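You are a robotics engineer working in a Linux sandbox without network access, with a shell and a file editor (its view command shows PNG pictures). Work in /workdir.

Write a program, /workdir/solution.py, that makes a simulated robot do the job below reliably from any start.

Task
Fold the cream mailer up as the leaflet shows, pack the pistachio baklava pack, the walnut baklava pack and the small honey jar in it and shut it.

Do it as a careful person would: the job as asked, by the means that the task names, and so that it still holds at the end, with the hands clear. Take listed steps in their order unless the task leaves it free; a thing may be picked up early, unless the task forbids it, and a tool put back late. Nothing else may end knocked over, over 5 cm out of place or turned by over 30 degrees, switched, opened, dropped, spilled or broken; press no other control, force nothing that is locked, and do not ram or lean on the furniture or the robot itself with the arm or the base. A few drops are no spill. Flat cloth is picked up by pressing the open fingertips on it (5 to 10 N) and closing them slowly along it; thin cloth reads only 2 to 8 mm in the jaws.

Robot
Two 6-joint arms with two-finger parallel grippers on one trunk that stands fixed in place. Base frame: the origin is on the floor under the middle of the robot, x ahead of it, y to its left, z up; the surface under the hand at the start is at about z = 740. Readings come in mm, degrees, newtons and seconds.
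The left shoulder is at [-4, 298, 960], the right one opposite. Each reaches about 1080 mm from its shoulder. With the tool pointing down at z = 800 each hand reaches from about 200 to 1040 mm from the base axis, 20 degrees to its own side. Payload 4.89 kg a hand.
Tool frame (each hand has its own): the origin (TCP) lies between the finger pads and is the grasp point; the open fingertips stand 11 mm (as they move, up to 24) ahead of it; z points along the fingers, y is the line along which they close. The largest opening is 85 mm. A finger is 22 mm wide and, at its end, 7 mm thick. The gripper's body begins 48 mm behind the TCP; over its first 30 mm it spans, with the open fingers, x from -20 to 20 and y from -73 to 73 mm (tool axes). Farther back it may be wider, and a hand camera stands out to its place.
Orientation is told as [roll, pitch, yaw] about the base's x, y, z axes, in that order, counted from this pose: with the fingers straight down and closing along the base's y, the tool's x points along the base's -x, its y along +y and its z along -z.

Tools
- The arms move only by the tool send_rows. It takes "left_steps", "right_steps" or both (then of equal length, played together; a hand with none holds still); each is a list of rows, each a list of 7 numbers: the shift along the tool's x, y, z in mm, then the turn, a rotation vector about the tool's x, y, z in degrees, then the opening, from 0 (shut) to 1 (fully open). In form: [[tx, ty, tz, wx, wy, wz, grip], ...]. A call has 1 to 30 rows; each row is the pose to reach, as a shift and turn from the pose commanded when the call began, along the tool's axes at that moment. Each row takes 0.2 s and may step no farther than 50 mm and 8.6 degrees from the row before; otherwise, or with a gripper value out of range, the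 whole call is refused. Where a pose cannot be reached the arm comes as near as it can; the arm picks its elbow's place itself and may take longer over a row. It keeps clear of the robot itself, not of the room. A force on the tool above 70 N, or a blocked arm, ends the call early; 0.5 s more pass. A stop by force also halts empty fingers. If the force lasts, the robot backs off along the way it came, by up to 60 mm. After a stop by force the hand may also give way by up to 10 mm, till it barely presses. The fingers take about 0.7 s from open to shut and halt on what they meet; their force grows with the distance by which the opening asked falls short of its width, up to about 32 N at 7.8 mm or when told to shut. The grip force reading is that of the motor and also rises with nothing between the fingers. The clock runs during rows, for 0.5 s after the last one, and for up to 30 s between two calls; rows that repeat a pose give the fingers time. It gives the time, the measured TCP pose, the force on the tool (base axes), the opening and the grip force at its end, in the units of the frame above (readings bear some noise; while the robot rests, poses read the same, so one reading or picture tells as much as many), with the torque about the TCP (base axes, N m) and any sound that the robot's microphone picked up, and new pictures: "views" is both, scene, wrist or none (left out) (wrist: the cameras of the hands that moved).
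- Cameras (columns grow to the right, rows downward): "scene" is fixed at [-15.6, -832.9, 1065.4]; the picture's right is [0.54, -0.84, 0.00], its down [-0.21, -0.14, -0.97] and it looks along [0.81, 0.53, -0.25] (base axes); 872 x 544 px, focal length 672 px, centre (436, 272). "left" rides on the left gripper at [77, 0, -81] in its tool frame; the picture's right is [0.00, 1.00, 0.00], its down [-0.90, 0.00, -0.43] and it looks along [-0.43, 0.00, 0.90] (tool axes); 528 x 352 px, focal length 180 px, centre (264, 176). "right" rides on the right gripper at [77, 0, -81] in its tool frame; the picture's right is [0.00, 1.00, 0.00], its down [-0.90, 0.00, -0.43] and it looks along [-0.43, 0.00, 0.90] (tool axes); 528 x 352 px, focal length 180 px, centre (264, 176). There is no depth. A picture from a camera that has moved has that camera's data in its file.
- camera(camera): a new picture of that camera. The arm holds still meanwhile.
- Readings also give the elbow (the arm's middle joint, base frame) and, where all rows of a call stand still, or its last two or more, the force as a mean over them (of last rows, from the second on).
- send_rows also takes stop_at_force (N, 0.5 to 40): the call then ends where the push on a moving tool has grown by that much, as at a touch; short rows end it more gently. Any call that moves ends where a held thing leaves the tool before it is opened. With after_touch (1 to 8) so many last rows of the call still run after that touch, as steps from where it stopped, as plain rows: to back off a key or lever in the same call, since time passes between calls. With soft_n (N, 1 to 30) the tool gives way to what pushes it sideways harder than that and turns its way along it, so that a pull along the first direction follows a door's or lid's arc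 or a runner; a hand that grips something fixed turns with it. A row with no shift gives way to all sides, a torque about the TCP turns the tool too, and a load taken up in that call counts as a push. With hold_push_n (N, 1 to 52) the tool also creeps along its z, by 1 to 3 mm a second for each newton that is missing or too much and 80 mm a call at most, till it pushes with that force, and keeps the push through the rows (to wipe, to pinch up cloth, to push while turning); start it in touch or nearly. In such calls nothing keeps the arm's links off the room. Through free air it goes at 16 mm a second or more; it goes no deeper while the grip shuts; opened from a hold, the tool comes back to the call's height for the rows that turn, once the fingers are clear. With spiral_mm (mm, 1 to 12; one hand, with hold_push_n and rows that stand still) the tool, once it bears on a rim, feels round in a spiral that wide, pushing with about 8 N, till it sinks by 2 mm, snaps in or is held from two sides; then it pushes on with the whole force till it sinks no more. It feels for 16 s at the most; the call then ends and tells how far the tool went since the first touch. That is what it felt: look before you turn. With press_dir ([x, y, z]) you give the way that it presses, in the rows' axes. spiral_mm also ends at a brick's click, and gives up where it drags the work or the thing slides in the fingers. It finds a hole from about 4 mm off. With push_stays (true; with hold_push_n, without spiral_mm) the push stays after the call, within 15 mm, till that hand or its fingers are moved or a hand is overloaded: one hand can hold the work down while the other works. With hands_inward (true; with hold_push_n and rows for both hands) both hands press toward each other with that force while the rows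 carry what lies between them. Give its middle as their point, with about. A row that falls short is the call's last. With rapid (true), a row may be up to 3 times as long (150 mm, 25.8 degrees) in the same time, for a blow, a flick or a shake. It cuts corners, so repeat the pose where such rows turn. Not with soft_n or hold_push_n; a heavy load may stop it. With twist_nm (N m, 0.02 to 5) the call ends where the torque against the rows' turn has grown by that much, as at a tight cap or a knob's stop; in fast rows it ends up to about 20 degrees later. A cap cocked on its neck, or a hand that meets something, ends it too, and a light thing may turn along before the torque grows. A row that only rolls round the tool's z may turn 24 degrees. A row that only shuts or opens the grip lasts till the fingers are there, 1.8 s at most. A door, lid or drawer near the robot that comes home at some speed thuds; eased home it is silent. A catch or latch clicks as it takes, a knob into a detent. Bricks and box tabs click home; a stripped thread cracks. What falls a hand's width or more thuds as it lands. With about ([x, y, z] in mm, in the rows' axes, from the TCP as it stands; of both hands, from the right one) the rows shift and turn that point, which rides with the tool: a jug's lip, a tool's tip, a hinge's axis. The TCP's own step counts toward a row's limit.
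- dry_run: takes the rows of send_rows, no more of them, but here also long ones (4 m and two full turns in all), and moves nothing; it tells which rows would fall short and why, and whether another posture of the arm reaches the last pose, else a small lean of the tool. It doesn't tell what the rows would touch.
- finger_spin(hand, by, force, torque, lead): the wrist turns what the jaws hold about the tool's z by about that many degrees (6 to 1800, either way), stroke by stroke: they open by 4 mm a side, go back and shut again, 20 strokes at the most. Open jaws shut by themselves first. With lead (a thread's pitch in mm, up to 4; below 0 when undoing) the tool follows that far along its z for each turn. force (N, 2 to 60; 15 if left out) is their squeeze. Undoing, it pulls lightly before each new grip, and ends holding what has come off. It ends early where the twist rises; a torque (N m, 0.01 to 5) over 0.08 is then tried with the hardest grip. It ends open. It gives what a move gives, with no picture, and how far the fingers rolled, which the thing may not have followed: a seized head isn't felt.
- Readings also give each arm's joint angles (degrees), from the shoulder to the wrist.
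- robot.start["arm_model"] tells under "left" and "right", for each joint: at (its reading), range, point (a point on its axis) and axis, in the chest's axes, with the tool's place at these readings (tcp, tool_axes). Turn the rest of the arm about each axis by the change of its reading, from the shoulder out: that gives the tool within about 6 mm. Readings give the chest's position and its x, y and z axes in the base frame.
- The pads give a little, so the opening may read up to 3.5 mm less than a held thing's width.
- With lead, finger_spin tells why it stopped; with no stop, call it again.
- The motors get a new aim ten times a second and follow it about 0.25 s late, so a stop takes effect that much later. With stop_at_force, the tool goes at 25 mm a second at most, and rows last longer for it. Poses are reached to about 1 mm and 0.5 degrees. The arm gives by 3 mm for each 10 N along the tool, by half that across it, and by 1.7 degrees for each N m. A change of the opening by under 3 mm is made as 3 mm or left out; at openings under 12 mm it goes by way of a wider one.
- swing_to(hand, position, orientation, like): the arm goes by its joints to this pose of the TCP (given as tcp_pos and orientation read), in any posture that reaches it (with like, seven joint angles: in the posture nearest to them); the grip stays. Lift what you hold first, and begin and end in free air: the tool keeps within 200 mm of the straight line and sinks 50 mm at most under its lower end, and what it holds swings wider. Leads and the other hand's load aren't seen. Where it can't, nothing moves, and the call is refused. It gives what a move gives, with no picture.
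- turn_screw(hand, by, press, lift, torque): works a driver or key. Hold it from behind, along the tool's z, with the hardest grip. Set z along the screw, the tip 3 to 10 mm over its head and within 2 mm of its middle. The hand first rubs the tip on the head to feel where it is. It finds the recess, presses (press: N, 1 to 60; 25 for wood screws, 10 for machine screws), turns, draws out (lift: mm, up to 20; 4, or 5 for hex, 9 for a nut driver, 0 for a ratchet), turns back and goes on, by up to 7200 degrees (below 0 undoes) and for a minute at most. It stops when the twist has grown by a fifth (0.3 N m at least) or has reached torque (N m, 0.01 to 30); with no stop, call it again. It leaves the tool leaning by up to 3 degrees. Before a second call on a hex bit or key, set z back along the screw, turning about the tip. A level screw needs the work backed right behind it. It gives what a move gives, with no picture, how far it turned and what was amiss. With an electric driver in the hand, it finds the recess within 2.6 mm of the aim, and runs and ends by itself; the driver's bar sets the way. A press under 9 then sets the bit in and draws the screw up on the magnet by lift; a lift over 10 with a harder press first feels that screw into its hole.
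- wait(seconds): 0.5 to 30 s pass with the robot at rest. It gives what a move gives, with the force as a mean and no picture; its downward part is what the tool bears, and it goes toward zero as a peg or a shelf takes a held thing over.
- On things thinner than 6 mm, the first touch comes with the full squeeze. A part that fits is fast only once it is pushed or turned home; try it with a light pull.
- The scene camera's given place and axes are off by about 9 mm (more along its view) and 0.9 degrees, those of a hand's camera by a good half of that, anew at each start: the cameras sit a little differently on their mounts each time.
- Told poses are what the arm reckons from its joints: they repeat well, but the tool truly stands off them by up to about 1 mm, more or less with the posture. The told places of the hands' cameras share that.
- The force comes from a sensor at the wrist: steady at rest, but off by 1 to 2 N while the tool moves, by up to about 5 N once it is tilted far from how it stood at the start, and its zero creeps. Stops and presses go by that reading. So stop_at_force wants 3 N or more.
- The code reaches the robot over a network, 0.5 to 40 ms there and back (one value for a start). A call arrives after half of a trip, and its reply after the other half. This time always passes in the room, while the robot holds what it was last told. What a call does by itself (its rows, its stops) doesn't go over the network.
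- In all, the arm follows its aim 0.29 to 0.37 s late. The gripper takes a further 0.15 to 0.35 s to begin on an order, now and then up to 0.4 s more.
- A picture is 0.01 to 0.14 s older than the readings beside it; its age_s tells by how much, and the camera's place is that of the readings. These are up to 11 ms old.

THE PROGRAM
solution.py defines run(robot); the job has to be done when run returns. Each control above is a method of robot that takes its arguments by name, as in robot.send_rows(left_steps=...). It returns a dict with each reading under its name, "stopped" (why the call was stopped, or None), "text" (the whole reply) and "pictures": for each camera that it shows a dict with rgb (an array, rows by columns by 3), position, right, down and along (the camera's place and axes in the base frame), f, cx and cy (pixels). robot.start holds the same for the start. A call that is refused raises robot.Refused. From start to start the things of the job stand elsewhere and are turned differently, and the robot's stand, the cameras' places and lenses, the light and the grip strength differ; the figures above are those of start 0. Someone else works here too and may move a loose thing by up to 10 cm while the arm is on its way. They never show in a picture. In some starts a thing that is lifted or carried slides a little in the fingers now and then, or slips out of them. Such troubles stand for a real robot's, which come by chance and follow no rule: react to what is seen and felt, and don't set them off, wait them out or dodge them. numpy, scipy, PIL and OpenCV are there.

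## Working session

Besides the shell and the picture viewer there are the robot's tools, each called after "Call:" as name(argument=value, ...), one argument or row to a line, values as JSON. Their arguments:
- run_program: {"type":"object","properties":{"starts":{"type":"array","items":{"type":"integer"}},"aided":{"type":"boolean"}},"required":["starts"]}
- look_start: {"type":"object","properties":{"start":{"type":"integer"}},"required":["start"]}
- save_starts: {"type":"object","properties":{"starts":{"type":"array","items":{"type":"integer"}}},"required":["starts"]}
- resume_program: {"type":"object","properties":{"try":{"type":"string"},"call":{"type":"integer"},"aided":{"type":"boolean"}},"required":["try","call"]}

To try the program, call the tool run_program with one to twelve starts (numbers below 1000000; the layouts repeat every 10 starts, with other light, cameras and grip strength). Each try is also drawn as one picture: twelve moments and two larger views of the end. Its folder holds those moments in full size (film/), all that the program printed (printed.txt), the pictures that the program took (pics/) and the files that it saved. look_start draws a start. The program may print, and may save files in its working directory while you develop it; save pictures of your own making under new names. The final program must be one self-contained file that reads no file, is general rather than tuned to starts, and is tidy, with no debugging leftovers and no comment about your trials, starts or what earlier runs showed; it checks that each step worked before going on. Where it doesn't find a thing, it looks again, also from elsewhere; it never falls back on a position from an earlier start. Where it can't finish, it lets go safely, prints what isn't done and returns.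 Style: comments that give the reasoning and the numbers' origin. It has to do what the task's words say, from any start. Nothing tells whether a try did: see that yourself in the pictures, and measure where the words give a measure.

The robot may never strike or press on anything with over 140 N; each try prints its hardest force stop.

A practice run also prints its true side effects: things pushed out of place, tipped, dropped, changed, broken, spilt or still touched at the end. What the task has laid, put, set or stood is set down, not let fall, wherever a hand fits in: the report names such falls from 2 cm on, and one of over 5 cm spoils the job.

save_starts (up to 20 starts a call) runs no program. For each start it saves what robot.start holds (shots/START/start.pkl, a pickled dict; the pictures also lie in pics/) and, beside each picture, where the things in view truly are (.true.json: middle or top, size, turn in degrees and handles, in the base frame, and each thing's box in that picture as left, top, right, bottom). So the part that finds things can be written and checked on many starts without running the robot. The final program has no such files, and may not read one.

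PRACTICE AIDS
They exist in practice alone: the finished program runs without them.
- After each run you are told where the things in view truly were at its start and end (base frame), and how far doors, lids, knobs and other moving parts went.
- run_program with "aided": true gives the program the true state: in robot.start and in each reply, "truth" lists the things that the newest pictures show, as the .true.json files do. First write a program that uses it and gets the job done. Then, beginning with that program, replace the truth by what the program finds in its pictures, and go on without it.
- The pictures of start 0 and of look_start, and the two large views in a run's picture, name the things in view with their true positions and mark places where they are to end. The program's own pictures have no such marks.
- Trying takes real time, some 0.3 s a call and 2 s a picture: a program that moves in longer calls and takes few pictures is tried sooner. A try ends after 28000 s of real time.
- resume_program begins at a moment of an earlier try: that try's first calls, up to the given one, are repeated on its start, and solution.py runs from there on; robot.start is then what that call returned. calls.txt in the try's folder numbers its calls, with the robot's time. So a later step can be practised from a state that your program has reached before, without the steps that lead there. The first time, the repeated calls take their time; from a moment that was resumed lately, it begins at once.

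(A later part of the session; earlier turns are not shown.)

```bash
cd /workdir && cat src/55_carry.py src/60_job.py src/70_run.py
```

```text
# ---------------------------------------------------------------- carrying things

# Leaning adds reach. Beyond 35 degrees the hand meets the box's front wall, beyond 45 the table.
TILTS = (0, 10, 20, 28, 35, 45)
STAND_OFF = 100     # from here a thing shows whole between the open fingers


def best_way(there, back):
    """(margin, hand, hand pose at one place, at the other) for the hand and tilt that suit both best."""
    return max(((min(there[key][0], back[key][0]) - 0.3 * key[1], key[0], there[key][1], back[key][1])
                for key in there if key in back), key=first)


def all_round(*lengths):
    """Level shifts every 30 degrees."""
    return [turn(Z, angle) @ X * length for length in lengths for angle in range(0, 360, 30)]


class Carrier(Scene):
    """Picking things up and setting them down."""

    carried = None      # the thing last picked up
    origin = None       # the hand pose at which that was

    def margin(self, hand, pose, obstacles):
        """How well a gripping pose suits the arm, in mm; the fingers' own room counts fivefold."""
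        tcp, R = pose
        spin = abs(spin_of(hand, tcp, R))
        margin = min(spare_reach(hand, tcp, R), spare_reach(hand, tcp + 90 * Z, R), 160 - spin, 70)
        if margin > 0 and obstacles is not None:
            room = distance_to_hand(obstacles[hand].data, *pose, 64)
            margin = min(margin, arm_room(hand, pose, obstacles[hand]), 5 * room if room > 1.5 else -10)
        if margin > 0 and self.straying(hand, pose) > 15:       # only if the other hand is much worse off
            margin *= 0.45
        return margin - 0.02 * spin

    def ways(self, name, poses, tilts, level=0.0, obstacles=None):
        """(hand, tilt): (margin, hand pose), for the best of some poses."""
        return {(hand, tilt): max(((self.margin(hand, grip, obstacles), grip)
                                   for grip in (holding(name, pose, tilt, level) for pose in poses)), key=first)
                for hand in HANDS for tilt in tilts}

    def ways_on_table(self, name, pose, card=None):
        yaws = range(0, 360, 30) if name == JAR else (90, 270)      # a pack fits the jaws only across
        return self.ways(name, [pose + [0, 0, yaw] for yaw in yaws], TILTS, 0, self.surroundings(card, name))

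    def ways_in_box(self, name, box, side):
        """Packs go in lengthwise from front to back, leaning away from the lid; the jar is held across."""
        x, y = (JAR_X, JAR_Y) if name == JAR else (PACK_PLACES[name][0], 0)
        yaws, tilts = ((90, 270), TILTS[:2]) if name == JAR else ((0,), TILTS[:-1])
        spot = on_table(box, [side * x, y, 0])[:2]
        return self.ways(name, [np.r_[spot, box[2] + yaw] for yaw in yaws], tilts, CARD)

    def bare(self, points):
        """Whether the survey's pictures show nothing but table at these points."""
        for view in sorted(self.surveyed, key=lambda view: norm(view.eye - points.mean(0))):
            if view.shows(view.project(points), 2).all():
                return looks_like_table(view, points, self.edge)
        return False

    def draw(self, name, top, shift):
        """Slide a thing along with the fingertips on its top; gives the hand that did it."""
        obstacles, options = self.surroundings(without=name), []
        hands = [hand for hand in HANDS if SIDE_OF[hand] != self.holder]
        for hand, lean, spin in product(hands, (10, 25, 40, 55), (0, 45, -45, 90, -90)):
            R = with_spin(hand, top, leaning(top - SHOULDER[hand], lean), spin)
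            tcp = fingertip_on(top, -Z, R)
            room = min(self.clearance(hand, (tcp + by, R), 0, obstacles[hand]) for by in (0 * Z, 40 * Z, shift))
            share = 0.45 if self.straying(hand, (tcp, R)) > 15 else 1
            options.append((min(room, 20) * share - 0.05 * lean, hand, tcp, R))
        room, hand, tcp, R = max(options, key=first)
        if room < 0:
            raise Trouble(f'the {name} is out of reach')
        print('  draw', name, hand, shift @ turn(Z, self.box[2]), room)        # dev
        if self.holder is None:
            self.park(OTHER[hand])
        self.travel(hand, tcp + 35 * Z, R, 0)
        self.arms.move(hand, [(tcp + 2 * Z, R)], 15, stop_at_force=8)
        self.arms.press(hand, 11)       # the reading of a leaning hand may be 5 N off
        self.arms.move(hand, [(self.arms.aim[hand][0] + shift, R)], 8, 2,
                       hold_push_n=11, press_dir=(R.T @ -Z).tolist())
        self.arms.shift(hand, 40 * Z)
        self.release()
        self.things[name] = self.things[name] + shift
        return hand

    def draw_aside(self, name, goal):
        """Slide a thing that cannot be gripped to where it can."""
        pose, standing = self.things[name], cKDTree(self.standing(without=name))

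        def free(shift):
            swept = np.vstack([thing_points(name, pose + u * shift) for u in (0.4, 0.7, 1)])
            return standing.query(swept)[0].min() > 10 and relative(self.edge, swept)[:, 1].min() > 10

        def merit(shift):       # no farther than it takes for an easy grip
            return min(best_way(self.ways_on_table(name, pose + shift), goal)[0], 35) - 0.03 * norm(shift)

        margin, shift = max(((merit(shift), shift) for shift in all_round(40, 75, 110, 150, 200) if free(shift)),
                            key=first, default=(-1, None))
        if margin <= 0:
            raise Trouble(f'the {name} is out of reach')
        self.draw(name, on_table(pose, THINGS[name][0][:, 2].max() * Z), shift)
        self.find(name)

    def pick_up(self, name, goal):
        """Grip a thing and lift it; gives the hand, and its pose for setting the thing down."""
        for _ in range(8):
            margin, hand, grip, place = best_way(self.ways_on_table(name, self.things[name]), goal)
            print('  pick', name, hand, margin, grip[1][:, 2])      # dev
            if margin < -4:
                self.draw_aside(name, goal)
            elif self.lift(name, hand, *grip):
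                return hand, place
        raise Trouble(f'the {name} cannot be picked up')

    def lift(self, name, hand, tcp, R):
        """One try at a grip; if it fails, the thing's pose is noted anew."""
        arms, before = self.arms, self.things[name]
        self.park(OTHER[hand])
        self.travel(hand, tcp - STAND_OFF * R[:, 2], R, 85)
        seen = find_thing(arms.view(hand), name, self.edge, before)
        if seen is None:
            self.find(name)
            return False
        self.things[name] = pose = seen[0]
        change = np.r_[pose[:2] - before[:2], 0 if name == JAR else wrap(pose[2] - before[2], 180)]
        print('  seen', seen, change)       # dev
        if norm(change) > 10:       # moved meanwhile: the grip has to be chosen anew
            return False
        tcp, R = on_table(before + change, relative(before, tcp)), turn(Z, change[2]) @ R
        if not (arms.move(hand, [(tcp - 45 * R[:, 2], R, 64)], 25)['stopped']
                or arms.move(hand, [(tcp, R)], 5, stop_at_force=8)['stopped']):
            arms.move(hand, [(tcp, R, WIDTH[name] - 7)], rest=3)        # 7 mm short gives nearly the full grip
            print('  gap', arms.gap(hand), arms.readings[hand + '_finger_force'])       # dev
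            if abs(arms.gap(hand) - WIDTH[name]) < 4:       # the pads give by up to 3.5 mm
                arms.load[hand] = (thing_points(name, pose) - tcp) @ R
                arms.move(hand, [(tcp + 8 * Z, R), (tcp + 40 * Z, R)], 12, rest=2)
                if arms.grips(hand):
                    self.carried, self.origin = name, (tcp, R)
                    del self.things[name]
                    return True
        self.let_go(hand, 64)
        self.recover(hand, name)
        return False

    def let_go(self, hand, gap, aside=0 * Y):
        tcp, R = self.arms.aim[hand]
        self.arms.load[hand] = None
        self.arms.move(hand, [(tcp, R, gap)], rest=2)
        out = tcp + 75 * (Z if abs(R[2, 1]) < 0.2 else -R[:, 2])        # a finger may lie under the thing
        self.arms.fly(hand, [(out, R), (out + aside, R)], 20)

    def set_down(self, hand, name, tcp, R, over=40, aside=0 * Y, doubt=4):
        """Carry a thing over its place and lower it till it stands; tells if it got there.

        The hand comes and goes `over` mm higher, by way of a spot `aside` from there; the
        height may be `doubt` mm off. Where the thing is let go, or lost on the way, is noted as its pose.
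        """
        arms = self.arms
        self.travel(hand, tcp + over * Z + aside, R, arms.opening[hand])
        self.held(hand, name, tcp, R)       # dev
        if arms.grips(hand):
            arms.move(hand, [(tcp + over * Z, R), (tcp + 12 * Z, R)], 5, stop_at_force=6)
        if arms.grips(hand) and arms.pose(hand)[0][2] < tcp[2] + 14 + doubt:
            arms.move(hand, [(tcp - doubt * Z, R)], 3, stop_at_force=4)
        print('  down', arms.pose(hand)[0] - tcp, arms.force(hand))     # dev
        if arms.grips(hand) and arms.pose(hand)[0][2] > tcp[2] + 14 + doubt:      # something is in the way
            arms.move(hand, [(tcp + over * Z, R), (tcp + over * Z + aside, R)], 12)
            if norm(tcp - self.origin[0]) < 1:
                raise Trouble(f'the {name} finds no place to stand')
            self.set_down(hand, name, *self.origin)
            return False
        arrived = norm(arms.pose(hand)[0] - tcp) < 25       # a slip so near its place does no harm
        self.things[name] = np.r_[arms.pose(hand)[0][:2], 0]
        self.let_go(hand, arms.gap(hand) + 9, aside)
        return arrived

    # ------------------------------------------------------------ after a slip

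    def recover(self, hand, name):
        """Look how a thing lies that has left the hand; stand it on the table, and note its pose.

        One that has dropped into the box is fetched out too, to be set down in it properly.
        """
        for _ in range(6):
            side, spot = SIDE_OF[hand], on_table(self.things[name], 30 * Z)
            target = relative(self.box, spot) * [side, 1, 1]
            self.park(OTHER[hand])
            if self.angles and norm(target) < 200:      # it may have moved the box
                self.see_box(side, eyes=HIGH_EYES)
            views = list(islice(self.views_from(side, target + ROUND_EYES, target), 3))
            lie = find_dropped(views, name, self.edge, spot, self.standing())
            self.lying(hand, name, views, lie)      # dev
            if lie is None:
                break
            middle, axes = lie
            self.things[name] = np.r_[middle[:2], 0]
            if axes[2, 2] > 0.9 and not self.encloses(middle):
                break
            hand, grip = self.grip_on(name, middle, axes)
            print('  grip on', hand, grip and (grip[1][:, 2] @ turn(Z, self.box[2]), grip[1][:, 1] @ turn(Z, self.box[2]), grip[2]))        # dev
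            if grip:
                self.stand_up(name, hand, grip, middle, axes)
            else:
                hand = self.draw_free(name, middle, axes)
        self.find(name)

    def draw_free(self, name, middle, axes):
        """Slide or tip a thing away from what leaves a finger no room beside it."""
        standing = self.standing(without=name)
        near = cKDTree(standing[standing[:, 2] > middle[2] - 10][:, :2])
        shift = max(all_round(20, 40), key=lambda shift: 0.2 * norm(shift) + min(
            near.query((middle + shift)[:2])[0], 2 * relative(self.edge, middle + shift)[1]))
        if self.encloses(middle):       # the box would go along, so the other hand holds its far wall down
            far = -1 if relative(self.box, middle)[0] > 0 else 1
            self.park(HAND_OF[-far])
            self.hold(far, WALL_HOLD, 22)
        height = (np.ptp(THINGS[name][0], axis=0) / 2 / (abs(axes[2]) + 1e-6)).min()       # right above its middle
        return self.draw(name, middle + height * Z, shift)

    def grip_on(self, name, middle, axes):
        """The hand and the (TCP, axes, opening) that best grip a thing, however it lies; or None twice.

        The fingers close level and where the thing is narrowest, so that it settles between them.
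        """
        yaws, obstacles = np.arange(0, 360, 5), self.surroundings(without=name)
        widths = np.array([np.ptp(THINGS[name][0] @ axes.T @ turn(Z, yaw)[:, 0]) for yaw in yaws])
        narrow = widths < np.minimum(np.roll(widths, 1), np.roll(widths, -1)).clip(max=58) + 0.05
        depths = (8, 3) if name == JAR and axes[2, 2] < 0.9 else (8, 3, -2)     # of the tips, past its middle
        options = [(-np.inf, None, None)]
        for (yaw, width), hand, tilt, depth in product(np.c_[yaws, widths][narrow], HANDS, range(-45, 46, 15), depths):
            R, gap = turn(Z, yaw) @ from_front(tilt), width + 13
            tcp = middle + (depth - tip_ahead(width)) * R[:, 2]
            margin = self.margin(hand, (tcp, R), None)
            for back, opening in ((0, gap), (0, width), (40, gap), (80, gap)):      # nor may a wall get pinched
                if margin > 0:
                    room = self.clearance(hand, (tcp - back * R[:, 2], R), opening, obstacles[hand])
                    margin = min(margin, 5 * (room - 1))
            if margin > 0:      # best are fingers that already point toward the thing's foot
                merit = min(margin, 25) + 0.5 * depth - 12 * R[:, 2] @ axes[:, 2] - 0.05 * abs(tilt)
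                options.append((merit, hand, (tcp, R, gap)))
        return max(options, key=first)[1:]

    def stand_up(self, name, hand, grip, middle, axes):
        """Pick a thing up however it lies, and set it down on the table as upright as the hand can."""
        arms, (tcp, R, gap) = self.arms, grip
        self.park(OTHER[hand])
        self.travel(hand, tcp - 80 * R[:, 2], R, gap)
        if not arms.move(hand, [(tcp, R)], 5, stop_at_force=8)['stopped']:
            arms.move(hand, [(tcp, R, 21)], rest=4)
        print('  gripped', arms.gap(hand), gap, arms.pose(hand)[0] - tcp)       # dev
        if not arms.grips(hand):
            return self.let_go(hand, gap)
        # The pads have squared it. From top to bottom the things measure 33 mm at most, across 42 or more.
        up = R.T @ axes[:, 2]
        squared = np.sign(up[1]) * Y if arms.gap(hand) < 36 else unit(up * [1, 0, 1])
        axes = cv2.Rodrigues(np.cross(up, squared))[0] @ R.T @ axes
        arms.load[hand] = centred(thing_points(name, np.zeros(3))) @ axes.T + (middle - tcp) @ R * [1, 0, 1]
        del self.things[name]
        self.carried, self.origin = name, self.righted(hand, squared)
        arms.move(hand, [(tcp + 8 * Z, R), (tcp + 70 * Z, R)], 12, rest=2)
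        self.set_down(hand, name, *self.origin, 55, doubt=25)

    def righted(self, hand, up):
        """Hand pose for putting the load on a free spot, with its `up` (tool axes) turned upward.

        The hand leans by 45 degrees at most; from there the thing tips over onto its foot.
        """
< truncated lines 271-530 >
...ound_ear(name, a) for a in np.linspace(EAR_KEYS[name][0][0], 148, 19)])
        self.arms.wait(2)
        tcp, R = round_ear(name, 58)
        self.work(side, [round_ear(name, a) for a in np.linspace(138, 58, 7)] + [(tcp - 100 * R[:, 2], R)], stride=20)
        self.angles[name, side] = 91
        self.see_box(side, (name, side))
        return self.angles[name, side] > 75

    def right_wall(self, side, name):
        """A crease stays wherever it is left within some 15 degrees, so a push sets a wall upright."""
        way = [pushing(WALL_KEYS[name], name, a) for a in (58, 70, 80, 88, 95)]
        away = [90, 30, 60] if name == 'back' else [0, -15, 50]
        self.approach(side, way[0], away)
        self.work(side, way, rest=2)
        self.work(side, way[-2::-1])
        self.leave(side, away)
        self.angles[name] = 87

    def seat_tabs(self, side):
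        """From astride a rolled wall, pinch its layers together and push its tabs into the floor's slots."""
        arms, hand = self.arms, HAND_OF[side]
        self.work(side, SIDE_PINCH, stride=3, rest=4)
        self.note('pinched %.1f' % self.arms.gap(hand))
        # Let go, the tabs may spring back onto the slots' rims. So the pads drag them in, slipping at 28 N.
        arms.press(hand, 30, 11)
        self.note('dragged')
        tcp, R = arms.pose(hand)
        # The top strip is only 7 mm wide, and the pinch tells its place better than a picture does.
        off = np.clip(relative(self.box, tcp)[0] - side * STRIP_X, -4, 4)
        print('  strip off %.1f' % off)     # dev
        self.box = self.box + turn(Z, self.box[2]) @ X * off
        arms.move(hand, [(tcp + 7 * Z, R, ASTRIDE_SIDE[2])], rest=3)        # the arm has given by 9 mm
        self.note('opened')
        tcp, R = self.in_base(side, *OVER_SIDE[:2])
        arms.fly(hand, [(tcp, R)], 20, rest=2)
        self.work(side, [(STRIP_PRESS[0] + 10 * Z, STRIP_PRESS[1]), STRIP_PRESS], stride=20)
        arms.press(hand, 24, 11)        # the tabs click at about 6 N; more sets the wall square
        self.note('pressed at %s' % relative(true_box() if TRUTH else self.box, arms.pose(hand)[0]))
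        self.leave(side, [0, 0, 40])

    def roll_side(self, side):
        """Raise a side wall, roll it over the ears and press it till both its tabs click."""
        self.pin_floor(-side)
        if side == self.side:       # the first side's top strip then keeps both walls upright
            for name in WALL_KEYS:
                if self.angles[name] < 83.5:
                    self.right_wall(side, name)
            self.see_box(side)
            self.pin_floor(-side)
        clicks = self.arms.clicks
        self.approach(side, SIDE_LIFT[0], [-10, -35, 10], 85)
        if self.work(side, SIDE_LIFT + SIDE_OVER + SIDE_DOWN, stride=8, stop_at_force=25)['stopped']:
            raise Trouble('a side wall sticks as it is rolled over')
        self.note('rolled')
        self.seat_tabs(side)
        if self.arms.clicks < clicks + 2:
            self.work(side, [OVER_SIDE], rest=3)
            if self.work(side, [ASTRIDE_SIDE], stop_at_force=8)['stopped']:
                self.work(side, [OVER_SIDE])
            else:
                self.seat_tabs(side)
        chain = [(name, side) for name in ('outer', 'top', 'inner')]
        self.angles.update(dict.fromkeys(chain + [(name, side) for name in EAR_KEYS], 90))
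        if self.arms.clicks >= clicks + 2:
            self.see_box(side)
            return True
        self.angles.update({chain[1]: 40, chain[2]: 62})        # how they spring back if the tabs missed
        self.see_box(side, chain[0])
        outer = self.angles[chain[0]]
        if 20 < outer <= 82:        # the finger's path only suits a side that lies flat
            raise Trouble("a side wall's tabs do not catch")
        self.angles.update(dict.fromkeys(chain, 90 if outer > 82 else 0))
        return outer > 82

    def fold_up(self):
        side = self.side
        insist('the back wall does not stand', self.raise_back_wall)
        self.mark('back')       # dev
        insist('the front wall does not stand', self.raise_front_wall)
        self.mark('front')      # dev
        for s, name in product((-side, side), EAR_KEYS):
            insist(f'a {name} is not folded in', self.fold_ear, s, name)
        self.mark('ears')       # dev
        for s in (side, -side):
            insist('a side wall does not lock', self.roll_side, s)
        self.release()

    # ------------------------------------------------------------ packing

    def move_box(self):
        """Draw the box by a side wall from the table's edge to where it is packed."""
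        hand = HAND_OF[self.side]
        self.park(OTHER[hand])
        self.approach(self.side, WALL_GRIP, 60 * Z, WALL_GRIP[2])
        if not self.work(self.side, [WALL_GRIP], stride=5, stop_at_force=8)['stopped']:
            self.work(self.side, [(*WALL_GRIP[:2], 4)], rest=4)
            if self.arms.grips(hand):
                way = [self.in_base(self.side, *WALL_GRIP[:2], box) for box in glide(self.box, self.packing_place, 10)]
                self.arms.move(hand, way, 8, rest=2)
                self.box = self.packing_place
        self.let_go(hand, WALL_GRIP[2])
        self.see_box(self.side)
        return self.in_place()

    def in_place(self):
        return norm(apart(self.box, self.packing_place) * [1, 1, 3]) < 30

    def in_box(self, name):
        """A thing's pose in the box frame, mirrored as the hand poses are."""
        x, y, _ = relative(self.box, on_table(self.things[name], np.zeros(3)))
        return np.array([self.side * x, y, wrap(self.things[name][2] - self.box[2] - 90, 180)])

    def see_inside(self, name):
        """Tells whether a thing stands on the box's floor; if so, its pose is noted."""
        expected = np.r_[on_table(self.box, [self.side * JAR_X, JAR_Y, 0])[:2], 0]
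        for skip in range(2):
            view = self.see_box(self.side, eyes=HIGH_EYES[skip:])
            seen = find_thing(view, name, self.edge, expected, CARD)
            self.inside(name, view, seen)       # dev
            if seen is not None and self.encloses(on_table(seen[0], np.zeros(3))):
                self.things[name] = seen[0]
                return True
        return False

    def put_in(self, name):
        if not self.in_place():
            insist('the box is not where it can be packed', self.move_box)
        hand, place = self.pick_up(name, self.ways_in_box(name, self.box, self.side))
        if self.set_down(hand, name, *place, 80, turn(Z, self.box[2]) @ Y * -9):        # clear of the lid
            self.park(HAND_OF[-self.side])
            if self.see_inside(name):
                return True
        self.recover(hand, name)
        return False

    def nudge(self, name):
        """Push a pack aside along the floor; the light box may follow by a few mm."""
        side, (x, _, yaw), goal = self.side, self.in_box(name), PACK_PLACES[name][1]
        entry = nudging(x + 7 + 11 * abs(np.tan(np.radians(yaw))))
        self.approach(side, entry, 65 * Z, entry[2])
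        if not self.work(side, [entry], stride=5, stop_at_force=8)['stopped']:
            self.work(side, [nudging(goal)], stride=5, rest=2)
            self.work(side, [nudging(goal + 4)])
        self.leave(side, 70 * Z)
        return self.see_inside(name) and self.in_box(name)[0] < goal + 10

    def pack(self, name):
        insist(f'the {name} is not in the box', self.put_in, name)
        if name != JAR:
            insist(f'the {name} leaves no room for the rest', self.nudge, name)

    # ------------------------------------------------------------ steps 6 and 7: wings, tuck and lid

    def together(self, poses, gaps):
        """Lead both hands through mirrored poses, one row each."""
        gaps = np.broadcast_to(gaps, len(poses))
        self.arms.play({hand: [(*self.in_base(side, *pose), gap) for pose, gap in zip(poses, gaps)]
                        for side, hand in HAND_OF.items()})

    def fold_wings(self):
        """The least push slides the box, so the hands grip a wing each and bend them against each other."""
        path = [on_wing(*row) for row in finely(WING_PATH, 5)]
        tcp, R = astride_wing(5, self.angles['lid'])
        for side in HAND_OF:
            self.approach(side, (tcp, R), -45 * R[:, 2], 50)
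        self.together([(tcp - back * R[:, 2], R) for back in (30, 15, 0, 0)], 50)
        self.together([(p, R) for p in np.linspace(tcp, path[0][0], 8)] + path[:1] * 3,
                      np.r_[np.linspace(46, 14, 8), 0, 0, 0])
        self.note('gripped %.1f %.1f' % (self.arms.gap('left'), self.arms.gap('right')))
        if not all(CARD - 1.5 < self.arms.gap(hand) < CARD + 6 for hand in HANDS):
            self.together(path[:1] * 3 + [(path[0][0] - back * R[:, 2], R) for back in (20, 40, 60)], 50)
            self.see_box(self.side, 'lid', ('wing', 1), ('wing', -1))
            return False
        self.together(path[1:] + path[-1:], 0)
        self.note('wings')
        self.angles.update({'lid': 50, ('wing', 1): 88, ('wing', -1): 88})
        return True

    def leave_wing(self, side):
        tcp, R = on_wing(*WING_PATH[-1])
        self.work(side, [(tcp, R)], 32, rest=2)
        self.work(side, [(tcp - 50 * R[:, 2], R), (tcp - 75 * R[:, 2] + 65 * X, R)], 32, 15)

    def lower_lid(self):
        """The lid would spring open, so one hand keeps its wing till the other bears on the lid."""
        side = self.side
        self.leave_wing(-side)
        self.approach(-side, on_lid(48), [0, 12, 14])
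        self.work(-side, [on_lid(48)], rest=1)
        self.leave_wing(side)
        self.work(-side, [on_lid(a) for a in range(52, 89, 4)], rest=1)
        self.angles['lid'] = 88
        if not self.hold(side, LID_HOLD, 7):
            raise Trouble('the lid does not come down')
        self.leave(-side, 25 * Z)
        self.note('lowered')

    def bend_tuck(self):
        side = self.side
        self.approach(-side, TUCK_OVER_WALL[0], 10 * Z)
        self.work(-side, TUCK_OVER_WALL[:16], rest=3)
        self.note('bend')
        self.work(-side, TUCK_OVER_WALL[16:], rest=1)
        self.leave(-side, [0, -45, 10])
        self.leave(side, [0, 25, 35])
        self.holder = None
        self.angles.update({'lid': 69, 'tuck': 25})
        self.see_box(side, 'lid', 'tuck')

    def crease_tuck(self):
        side = self.side
        self.approach(side, BACK_STOP, [10, 25, 25])
        self.work(side, [BACK_STOP], rest=1)
        toggle = tuck_toggle(self.angles)
        self.approach(-side, toggle[0], [0, -10, 0])
        self.work(-side, toggle[:6], stride=5, rest=5)
        self.note('toggle')
        self.work(-side, toggle[6:], stride=7)
        self.angles.update({'lid': 44, 'tuck': 62})
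        self.see_box(-side, 'lid', 'tuck')
        return self.angles['lid'] < 55 and self.angles['tuck'] > 48

    def tuck_in(self):
        """Steer the tuck in behind the front wall and press the lid home."""
        side = self.side
        insist('the tuck is not bent in', self.crease_tuck)
        path = [on_tuck(*row, 25, 28) for row in finely(TUCK_PATH, 6)]
        self.approach(-side, path[0], [0, -5, 5])
        self.work(-side, path, stride=4, rest=1)
        self.note('tucked')
        tcp, R = path[-1]
        self.work(-side, [(tcp - y * Y, R) for y in (5, 10, 15, 25)] + [(tcp - 25 * Y + 50 * Z, R)])
        self.leave(side, [20, 30, 60])
        self.work(-side, [on_lid(58)], stride=20)
        self.work(-side, [on_lid(a) for a in np.linspace(61, 90, 12)], rest=1)
        self.arms.press(HAND_OF[-side], 10, 10)
        self.leave(-side, 60 * Z)
        self.angles.update({'lid': 90, 'tuck': 88})
        self.see_box(side, 'lid', 'tuck')
        # Only a tuck that is inside holds the lid down; by then little of it shows.
        return self.angles['lid'] > 84 and self.angles['tuck'] > 72

    def shut(self):
        if not self.in_place():
            insist('the box is not where it can be shut', self.move_box)
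        insist('the wings cannot be gripped', self.fold_wings)
        self.lower_lid()
        self.bend_tuck()
        self.mark('bent')       # dev
        insist('the lid does not stay shut', self.tuck_in)

    def clear_hand(self, hand):
        """Put back what the hand carries, let go of the card, back out and park."""
        arms = self.arms
        if arms.load[hand] is not None:
            self.set_down(hand, self.carried, *self.origin)
        self.release()
        tcp, R = arms.aim[hand]
        if tcp[2] < TABLE + 200:
            arms.move(hand, [(tcp, R, max(arms.opening[hand], 26))], rest=2)
            arms.move(hand, [(tcp - 80 * R[:, 2], R)], 12, stop_at_force=15)
        self.park(hand)


def insist(failure, step, *arguments):
    """Try a step, which tells whether it worked, up to three times."""
    if not any(step(*arguments) for _ in range(3)):
        raise Trouble(failure)


def glide(start, end, count):
    """Poses on the table along a straight slide."""
    return start + np.outer(np.linspace(0, 1, count), apart(start, end))


def folding_poses(side):
    """(hand's side, pose) for the most stretched and lowest poses at the table's edge."""
    tcp, R = pushing(BACK_KEYS, 'back', 42)
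    poses = [(side, (tcp + [x, x / 7, 0], R)) for x in (0, 35, 70)] + [(side, pushing(BACK_KEYS, 'back', 60))]
    poses += [(-side, see_saw(EDGE_Y, tilt)) for tilt in (0, 36)]
    tcp, R = round_ear('back ear', 58)
    return poses + [(s, pose) for s in (1, -1)
                    for pose in (FLOOR_HOLD, SIDE_LIFT[0], round_ear('back ear', -50), (tcp - 100 * R[:, 2], R))]


def packing_poses(side):
    """The same for packing and shutting."""
    poses = [(side, pose) for pose in (WALL_GRIP, nudging(-52), BACK_STOP)]
    poses += [(-side, pose) for pose in (tuck_toggle({})[5], on_tuck(*TUCK_PATH[1], 25, 28), on_lid(48))]
    return poses + [(s, pose) for s in (1, -1) for pose in (astride_wing(5, -10), on_wing(*WING_PATH[-1]))]


def run(robot):
    """Do the job's steps in order. Whatever stops them, the hands let go and back away."""
    job = Job(robot)
    steps = [('finding the mailer and the things', job.survey),
             ('choosing where to work', job.choose_places),
             ('making room', job.put_things_ready),
             ('folding the mailer up', job.fold_up),
             *((f'packing the {name}', partial(job.pack, name)) for name in THINGS),
             ('shutting the lid', job.shut)]
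    try:
        while steps:
            steps[0][1]()
            steps.pop(0)
        print('Done: the mailer is folded, packed and shut.')
    except Exception as trouble:
        print(f'Not done: {", ".join(text for text, _ in steps)}; {trouble}.')
    for hand in sorted(HANDS, key=lambda hand: job.arms.load[hand] is None):
        try:
            job.clear_hand(hand)
        except (Trouble, robot.Refused) as trouble:
            print(f'The {hand} hand is not parked: {trouble}.')
```

```bash
cd /workdir && sed -n 265,285p src/55_carry.py; sed -n 1,235p src/60_job.py
```

```text
    def righted(self, hand, up):
        """Hand pose for putting the load on a free spot, with its `up` (tool axes) turned upward.

        The hand leans by 45 degrees at most; from there the thing tips over onto its foot.
        """
        load, obstacles, options = self.arms.load[hand], self.surroundings()[hand], []
        axis, wanting = np.cross(up, Z) + 1e-6 * Y, np.degrees(np.arccos(np.clip(-up[2], -1, 1)))
        here = self.arms.aim[hand][0]
        spots = [here]
        if self.angles and self.origin:     # where it came from is free, and so is where the blank's sides lay
            spots += [self.origin[0], *on_table(self.box, list(product((-200, 200), (0, 40), [0])))]
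        for spot, yaw, lean in product(spots, range(0, 360, 30), {min(wanting, most) for most in (45, 25)}):
            R = turn(Z, yaw) @ TOOL_DOWN @ turn(axis, -lean)
            points = load @ R.T
            tcp = np.r_[(spot - points.mean(0))[:2], TABLE - points[:, 2].min()]
            margin = min(self.margin(hand, (tcp, R), None), 2 * self.clearance(hand, (tcp + 7 * Z, R), 64, obstacles),
                         relative(self.edge, spot)[1] - 50, obstacles.query(tcp + points)[0].min() - 10)
            options.append((min(margin, 10) + 0.1 * margin + 0.2 * lean - 0.01 * norm(spot - here), tcp, R))
        print('  righted', max(options, key=first)[0], wanting, relative(self.box, max(options, key=first)[1]))     # dev
        return max(options, key=first)[1:]


# ---------------------------------------------------------------- the job

IN_THE_WAY = -np.inf        # the readiness of a thing that the card or a hand would sweep away


class Job(Carrier):
    """The leaflet's steps, the packing and the shutting."""

    def __init__(self, robot):
        super().__init__(robot)
        self.side = 1           # the side from which the back wall is raised; the other hand faces the front
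        self.folding_place = self.packing_place = None
        self.swept = None       # points of the table that the work will pass over

    def edge_y(self, x=0.0):
        """Where the table's edge passes under the box frame's line at x."""
        a, b = relative(self.box, on_table(self.edge, [[0, 0, 0], [100, 0, 0]]))
        return a[1] + (x - a[0]) * (b[1] - a[1]) / (b[0] - a[0])

    # ------------------------------------------------------------ to the table's edge

    def choose_place(self, places, poses, start, angles):
        """The (place, side) that leaves the arms most reach and the things most room.

        `places` are (pose, cost), `poses` gives the hands' poses there for a side. Also gives the
        points low over the table that the card and the hands will sweep.
        """
        things = cKDTree(np.vstack([thing_points(*item) for item in self.things.items()])[:, :2])
        card, options = card_points(angles), []
        card = card[card[:, 2] < 50][::3]
        for (place, cost), side in product(places, poses):
            grips = [(HAND_OF[s], self.in_base(s, *pose[:2], place)) for s, pose in poses[side]]
            spare = min(spare_reach(hand, *pose) for hand, pose in grips)
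            if spare > -20:
                hands = np.vstack([hand_points(*pose, 0) for _, pose in grips])
                sliding = [on_table(p, card) for p in glide(start, place, 8)[1:]]
                swept = np.vstack([hands[hands[:, 2] < TABLE + 50], *sliding])[:, :2]
                room = min(things.query(swept, distance_upper_bound=40)[0].min(), 40)
                # Reach counts most, since things that are in the way can be moved.
                merit = min(spare, 30) + 0.15 * min(spare, 70) + 0.6 * min(room, 25) - cost
                options.append((merit, place, side, swept))
        if not options:
            raise Trouble('the arms reach no place to work at')
        print('place', max(options, key=first)[:3])      # dev
        return max(options, key=first)[1:]

    def choose_places(self):
        """Where to fold (at the table's edge) and where to pack and shut (wholly on the table)."""
        def by_edge(x, y, yaw=0):
            return np.r_[on_table(self.edge, [x, y, 0])[:2], self.edge[2] + yaw]

        here = relative(self.edge, on_table(self.box, np.zeros(3)))[0]
        places = [(by_edge(here + x, -EDGE_Y), 0.01 * abs(x)) for x in range(-200, 201, 10)]
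        poses = {side: folding_poses(side) for side in HAND_OF}
        self.folding_place, self.side, swept = self.choose_place(places, poses, self.box, {})
        here = relative(self.edge, on_table(self.folding_place, np.zeros(3)))[0]
        places = [(by_edge(here + x, inside + abs(turn(Z, yaw)[1]) @ [OUTER_X, WALL_Y, 0], yaw),
                   0.03 * abs(x) + 0.1 * abs(yaw) - 0.25 * inside)
                  for x, inside, yaw in product(range(-60, 61, 20), (20, 45), range(-50, 51, 5))]
        poses = {self.side: packing_poses(self.side)}
        self.packing_place, _, more = self.choose_place(places, poses, self.folding_place, UPRIGHT)
        self.swept = cKDTree(np.vstack([swept, more]))

    def readiness(self, name, pose):
        """The least margin for leaving a thing at a pose until it is packed."""
        box = self.packing_place
        room = self.swept.query(thing_points(name, pose)[:, :2])[0].min()
        if room < 12:
            return IN_THE_WAY
        # It is carried round the lid's wing, and there it should not come near the table's edge.
        by_wing = on_table(box, [np.copysign(170, relative(box, on_table(pose, np.zeros(3)))[0]), -20, 0])
        return min(relative(self.edge, by_wing)[1] - 25,
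                   best_way(self.ways_on_table(name, pose, on_table(box, card_points(UPRIGHT))),
                            self.ways_in_box(name, box, self.side))[0])

    def ready_place(self, name):
        """Ways to put a thing on a free spot beside the work, from where it can be packed.

        Failing that, ways to put it where the other hand can take it over, or None.
        """
        spots = [on_table(self.folding_place, [x, y, 0]) for x in range(-600, 601, 20) for y in range(20, 281, 20)]
        others = cKDTree(self.standing(without=name)[:, :2])
        radius = np.linalg.norm(THINGS[name][0][:, :2], axis=1).max()
        patch = np.vstack([np.c_[CIRCLE * r, np.zeros(len(CIRCLE))] for r in np.arange(10, radius + 40, 12)])
        spots = [p for p in spots if self.swept.query(p[:2])[0] > radius + 25 and others.query(p[:2])[0] > radius + 35
                 and relative(self.edge, p)[1] > radius + 20 and self.bare(p + patch)]

        def merit(spot):        # hands reach best between 450 and 750 mm from their shoulders
            off = min(abs(norm((spot - SHOULDER[hand])[:2]) - 600) for hand in HANDS)
            return -max(off, 150) - 0.3 * norm(spot[:2] - self.packing_place[:2])

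        def margins(ways):
            return {hand: max(ways[hand, tilt][0] for tilt in TILTS) for hand in HANDS}

        now, handover = margins(self.ways_on_table(name, self.things[name])), None
        able = [hand for hand in HANDS if now[hand] >= min(15, max(now.values()))]
        for spot, hand in product(sorted(spots, key=merit, reverse=True), able):
            pose = np.r_[spot[:2], np.degrees(np.arctan2(*(spot - SHOULDER[hand])[1::-1]))]
            goal = self.ways_on_table(name, pose)
            if margins(goal)[hand] > 25 and self.readiness(name, pose) > 25:
                print('  to', pose, relative(self.folding_place, on_table(pose, 0 * Z)))     # dev
                return goal
            if handover is None and len(able) == 1 and min(margins(goal).values()) > 15:
                handover = goal
        return handover

    def put_things_ready(self):
        """While the card still lies flat, move what is in its way or would be cut off by the upright lid."""
        for name in list(THINGS) * 4:
            print('ready?', name, self.readiness(name, self.things[name]))      # dev
            goal = None if self.readiness(name, self.things[name]) > 12 else self.ready_place(name)
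            if goal is not None:
                hand, place = self.pick_up(name, goal)
                if self.set_down(hand, name, *place):
                    self.find(name, [self.arms.view(hand)])
                else:
                    self.recover(hand, name)
        for name, pose in self.things.items():
            if self.readiness(name, pose) == IN_THE_WAY:
                raise Trouble(f'there is no place to put the {name} ready')

    def slide_blank(self, target):
        """Slide and turn the flat blank under both fingertips, watching it follow."""
        arms, hand = self.arms, self.near_hand(target)
        side = SIDE_OF[hand]
        self.park(OTHER[hand])
        # On the narrow side panels the table resists a turn less than the fingers' span can
        # give. Both fingertips must bear, so the hand leans only about their line.
        R = axes_from(leaning(Y, 8), -Y)
        pose = fingertip_on(np.array([TOP_X + 3, 12, CARD + 1]), -Z, R, 85), R
        self.approach(side, pose, 30 * Z, 85)
        self.work(side, [pose], 85, 15)
        arms.press(hand, 12)
        for _ in range(7):
            change = apart(self.box, target)
            if norm(change[:2]) < 1.5 and abs(change[2]) < 0.6:
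                break
            tcp, R = arms.aim[hand]
            grasp = relative(self.box, tcp)
            ahead = change * [1.2, 1.2, 1]      # the card slips and lags by about a quarter
            # The card only turns along while it slides, so a short way is made longer by small loops.
            direct = norm(on_table(self.box + ahead, grasp) - tcp)
            loops = int(np.clip(np.ceil((8 * abs(change[2]) - direct) / 44), 0, 3))
            way = [(on_table(self.box + u * ahead, grasp + 7 * (Y - turn(Z, 360 * loops * u) @ Y)),
                    turn(Z, u * ahead[2]) @ R) for u in np.linspace(0, 1, max(8 * loops, 4) + 1)[1:]]
            arms.move(hand, way, 8, rest=2, hold_push_n=12, press_dir=(R.T @ -Z).tolist(), push_stays=True)
            view = arms.view(hand)
            if self.angles:
                self.box, _, _, agreed = fit_mailer(view, self.box + 0.75 * ahead, self.angles, self.spreads(), 9, [0])
            else:
                guesses = [swung(self.box + share * ahead, arms.aim[hand][0], angle)
                           for share, angle in product((0.6, 0.75, 0.9), (0, 5, -5, 10, -10))]
                self.box, agreed = max((fit_blank(view, guess) for guess in guesses), key=last)
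            print('  slide', ahead, 'left', apart(self.box, target), 'agreed %.2f' % agreed, arms.force(hand), np.array(arms.readings[hand + '_moment']) @ turn(Z, self.box[2]) * 10)     # dev
            if agreed < 0.1:
                break
        arms.shift(hand, 40 * Z)
        if self.angles:
            self.see_box(side)
        else:
            self.see_blank(hand)

    def bring_to_edge(self, nearer=4, farther=4):
        """Flat card gives a finger no hold, so its front is slid out over the table's edge."""
        for _ in range(7):
            off = [self.edge_y(x) - EDGE_Y for x in (-150, 150)]
            print('edge', np.array(off))     # dev
            if -nearer < min(off) and max(off) < farther and norm((self.box - self.folding_place)[:2]) < 25:
                return
            self.slide_blank(self.folding_place)
        raise Trouble("the mailer is not at the table's edge")

    # ------------------------------------------------------------ steps 2 to 5: the walls

    def pin_floor(self, side, pose=FLOOR_HOLD):
        """Have one hand press on the floor, as a crease takes ten times the mailer's weight."""
        for _ in range(4):
            hand = HAND_OF[side]
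            if (self.holder == side and self.arms.force(hand)[2] > 20
                    and norm(self.arms.pose(hand)[0] - self.in_base(side, *pose)[0]) < 14):
                return
            self.release()
            self.hold(side, pose, 31)       # enough friction against the 5 N or so that bend a wall
            self.see_box(-side)
        raise Trouble('the mailer cannot be held down')

    def overbend(self, side, keys, name, start, farther=0):
        """Push a wall over and let it come back.

        From 130 degrees on the ears bear on the side panels, which jolts the holding hand
        unless it goes slowly.
        """
        peak = OVERBEND[name] + farther
        self.work(side, [pushing(keys, name, a) for a in np.r_[np.linspace(start, 121, 17), 124:peak:27j]])
        self.arms.wait(10)      # a crease held this long comes back 8 degrees less
        self.note('  peak')
        self.work(side, [pushing(keys, name, a) for a in np.linspace(peak - 7, 68, 12)])

    def raise_back_wall(self):
        """Tip the blank up over the table's edge to get a finger under it, then bend the wall over.

        Tipping lets the blank slide some mm away from that finger, and each costs a degree of bend.
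        """
        side, arms = self.side, self.arms
        self.bring_to_edge()
        before, edge, under = self.box, self.edge_y(), pushing(BACK_KEYS, 'back', 42)
        tilts = np.arange(0, max(38 - self.angles.get('back', 0), 1), 4)
        self.approach(side, under, [110, 10, 40])
        self.approach(-side, see_saw(edge, 0), [0, -10, 25], 85)
        self.work(-side, [see_saw(edge, tilt) for tilt in tilts], 85, 6, rest=1)
        self.work(side, [(under[0] + [70, 10, 5], under[1]), under], rest=1)
        self.work(-side, [see_saw(edge, tilt - 6) for tilt in tilts[::-1]], 85, 6)
        arms.press(HAND_OF[-side], 28)
        self.holder = -side
        self.note('held')
        self.overbend(side, BACK_KEYS, 'back', 46, farther=2 * (len(tilts) > 1))
        self.leave(side, [90, 30, 60])
        self.release()
        self.angles.update({'back': 85, 'lid': -8, 'tuck': 0, ('wing', side): 8, ('wing', -side): 0,
                            ('back ear', 1): -17, ('back ear', -1): -17})
        self.see_box(side, 'back')
        return self.angles['back'] > 81 and norm(apart(before, self.box)[:2]) < 12

    def raise_front_wall(self):
        side = self.side
        self.bring_to_edge(9, 9)
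        self.pin_floor(side, FRONT_HOLD)
        under = pushing(FRONT_KEYS, 'front', -20)
        self.approach(-side, under, [0, -35, -5])
        self.work(-side, [under])
        self.overbend(-side, FRONT_KEYS, 'front', -10)
        self.leave(-side, [0, -50, 50])
        self.angles.update({'front': 87, ('front ear', 1): -27, ('front ear', -1): -27})
```

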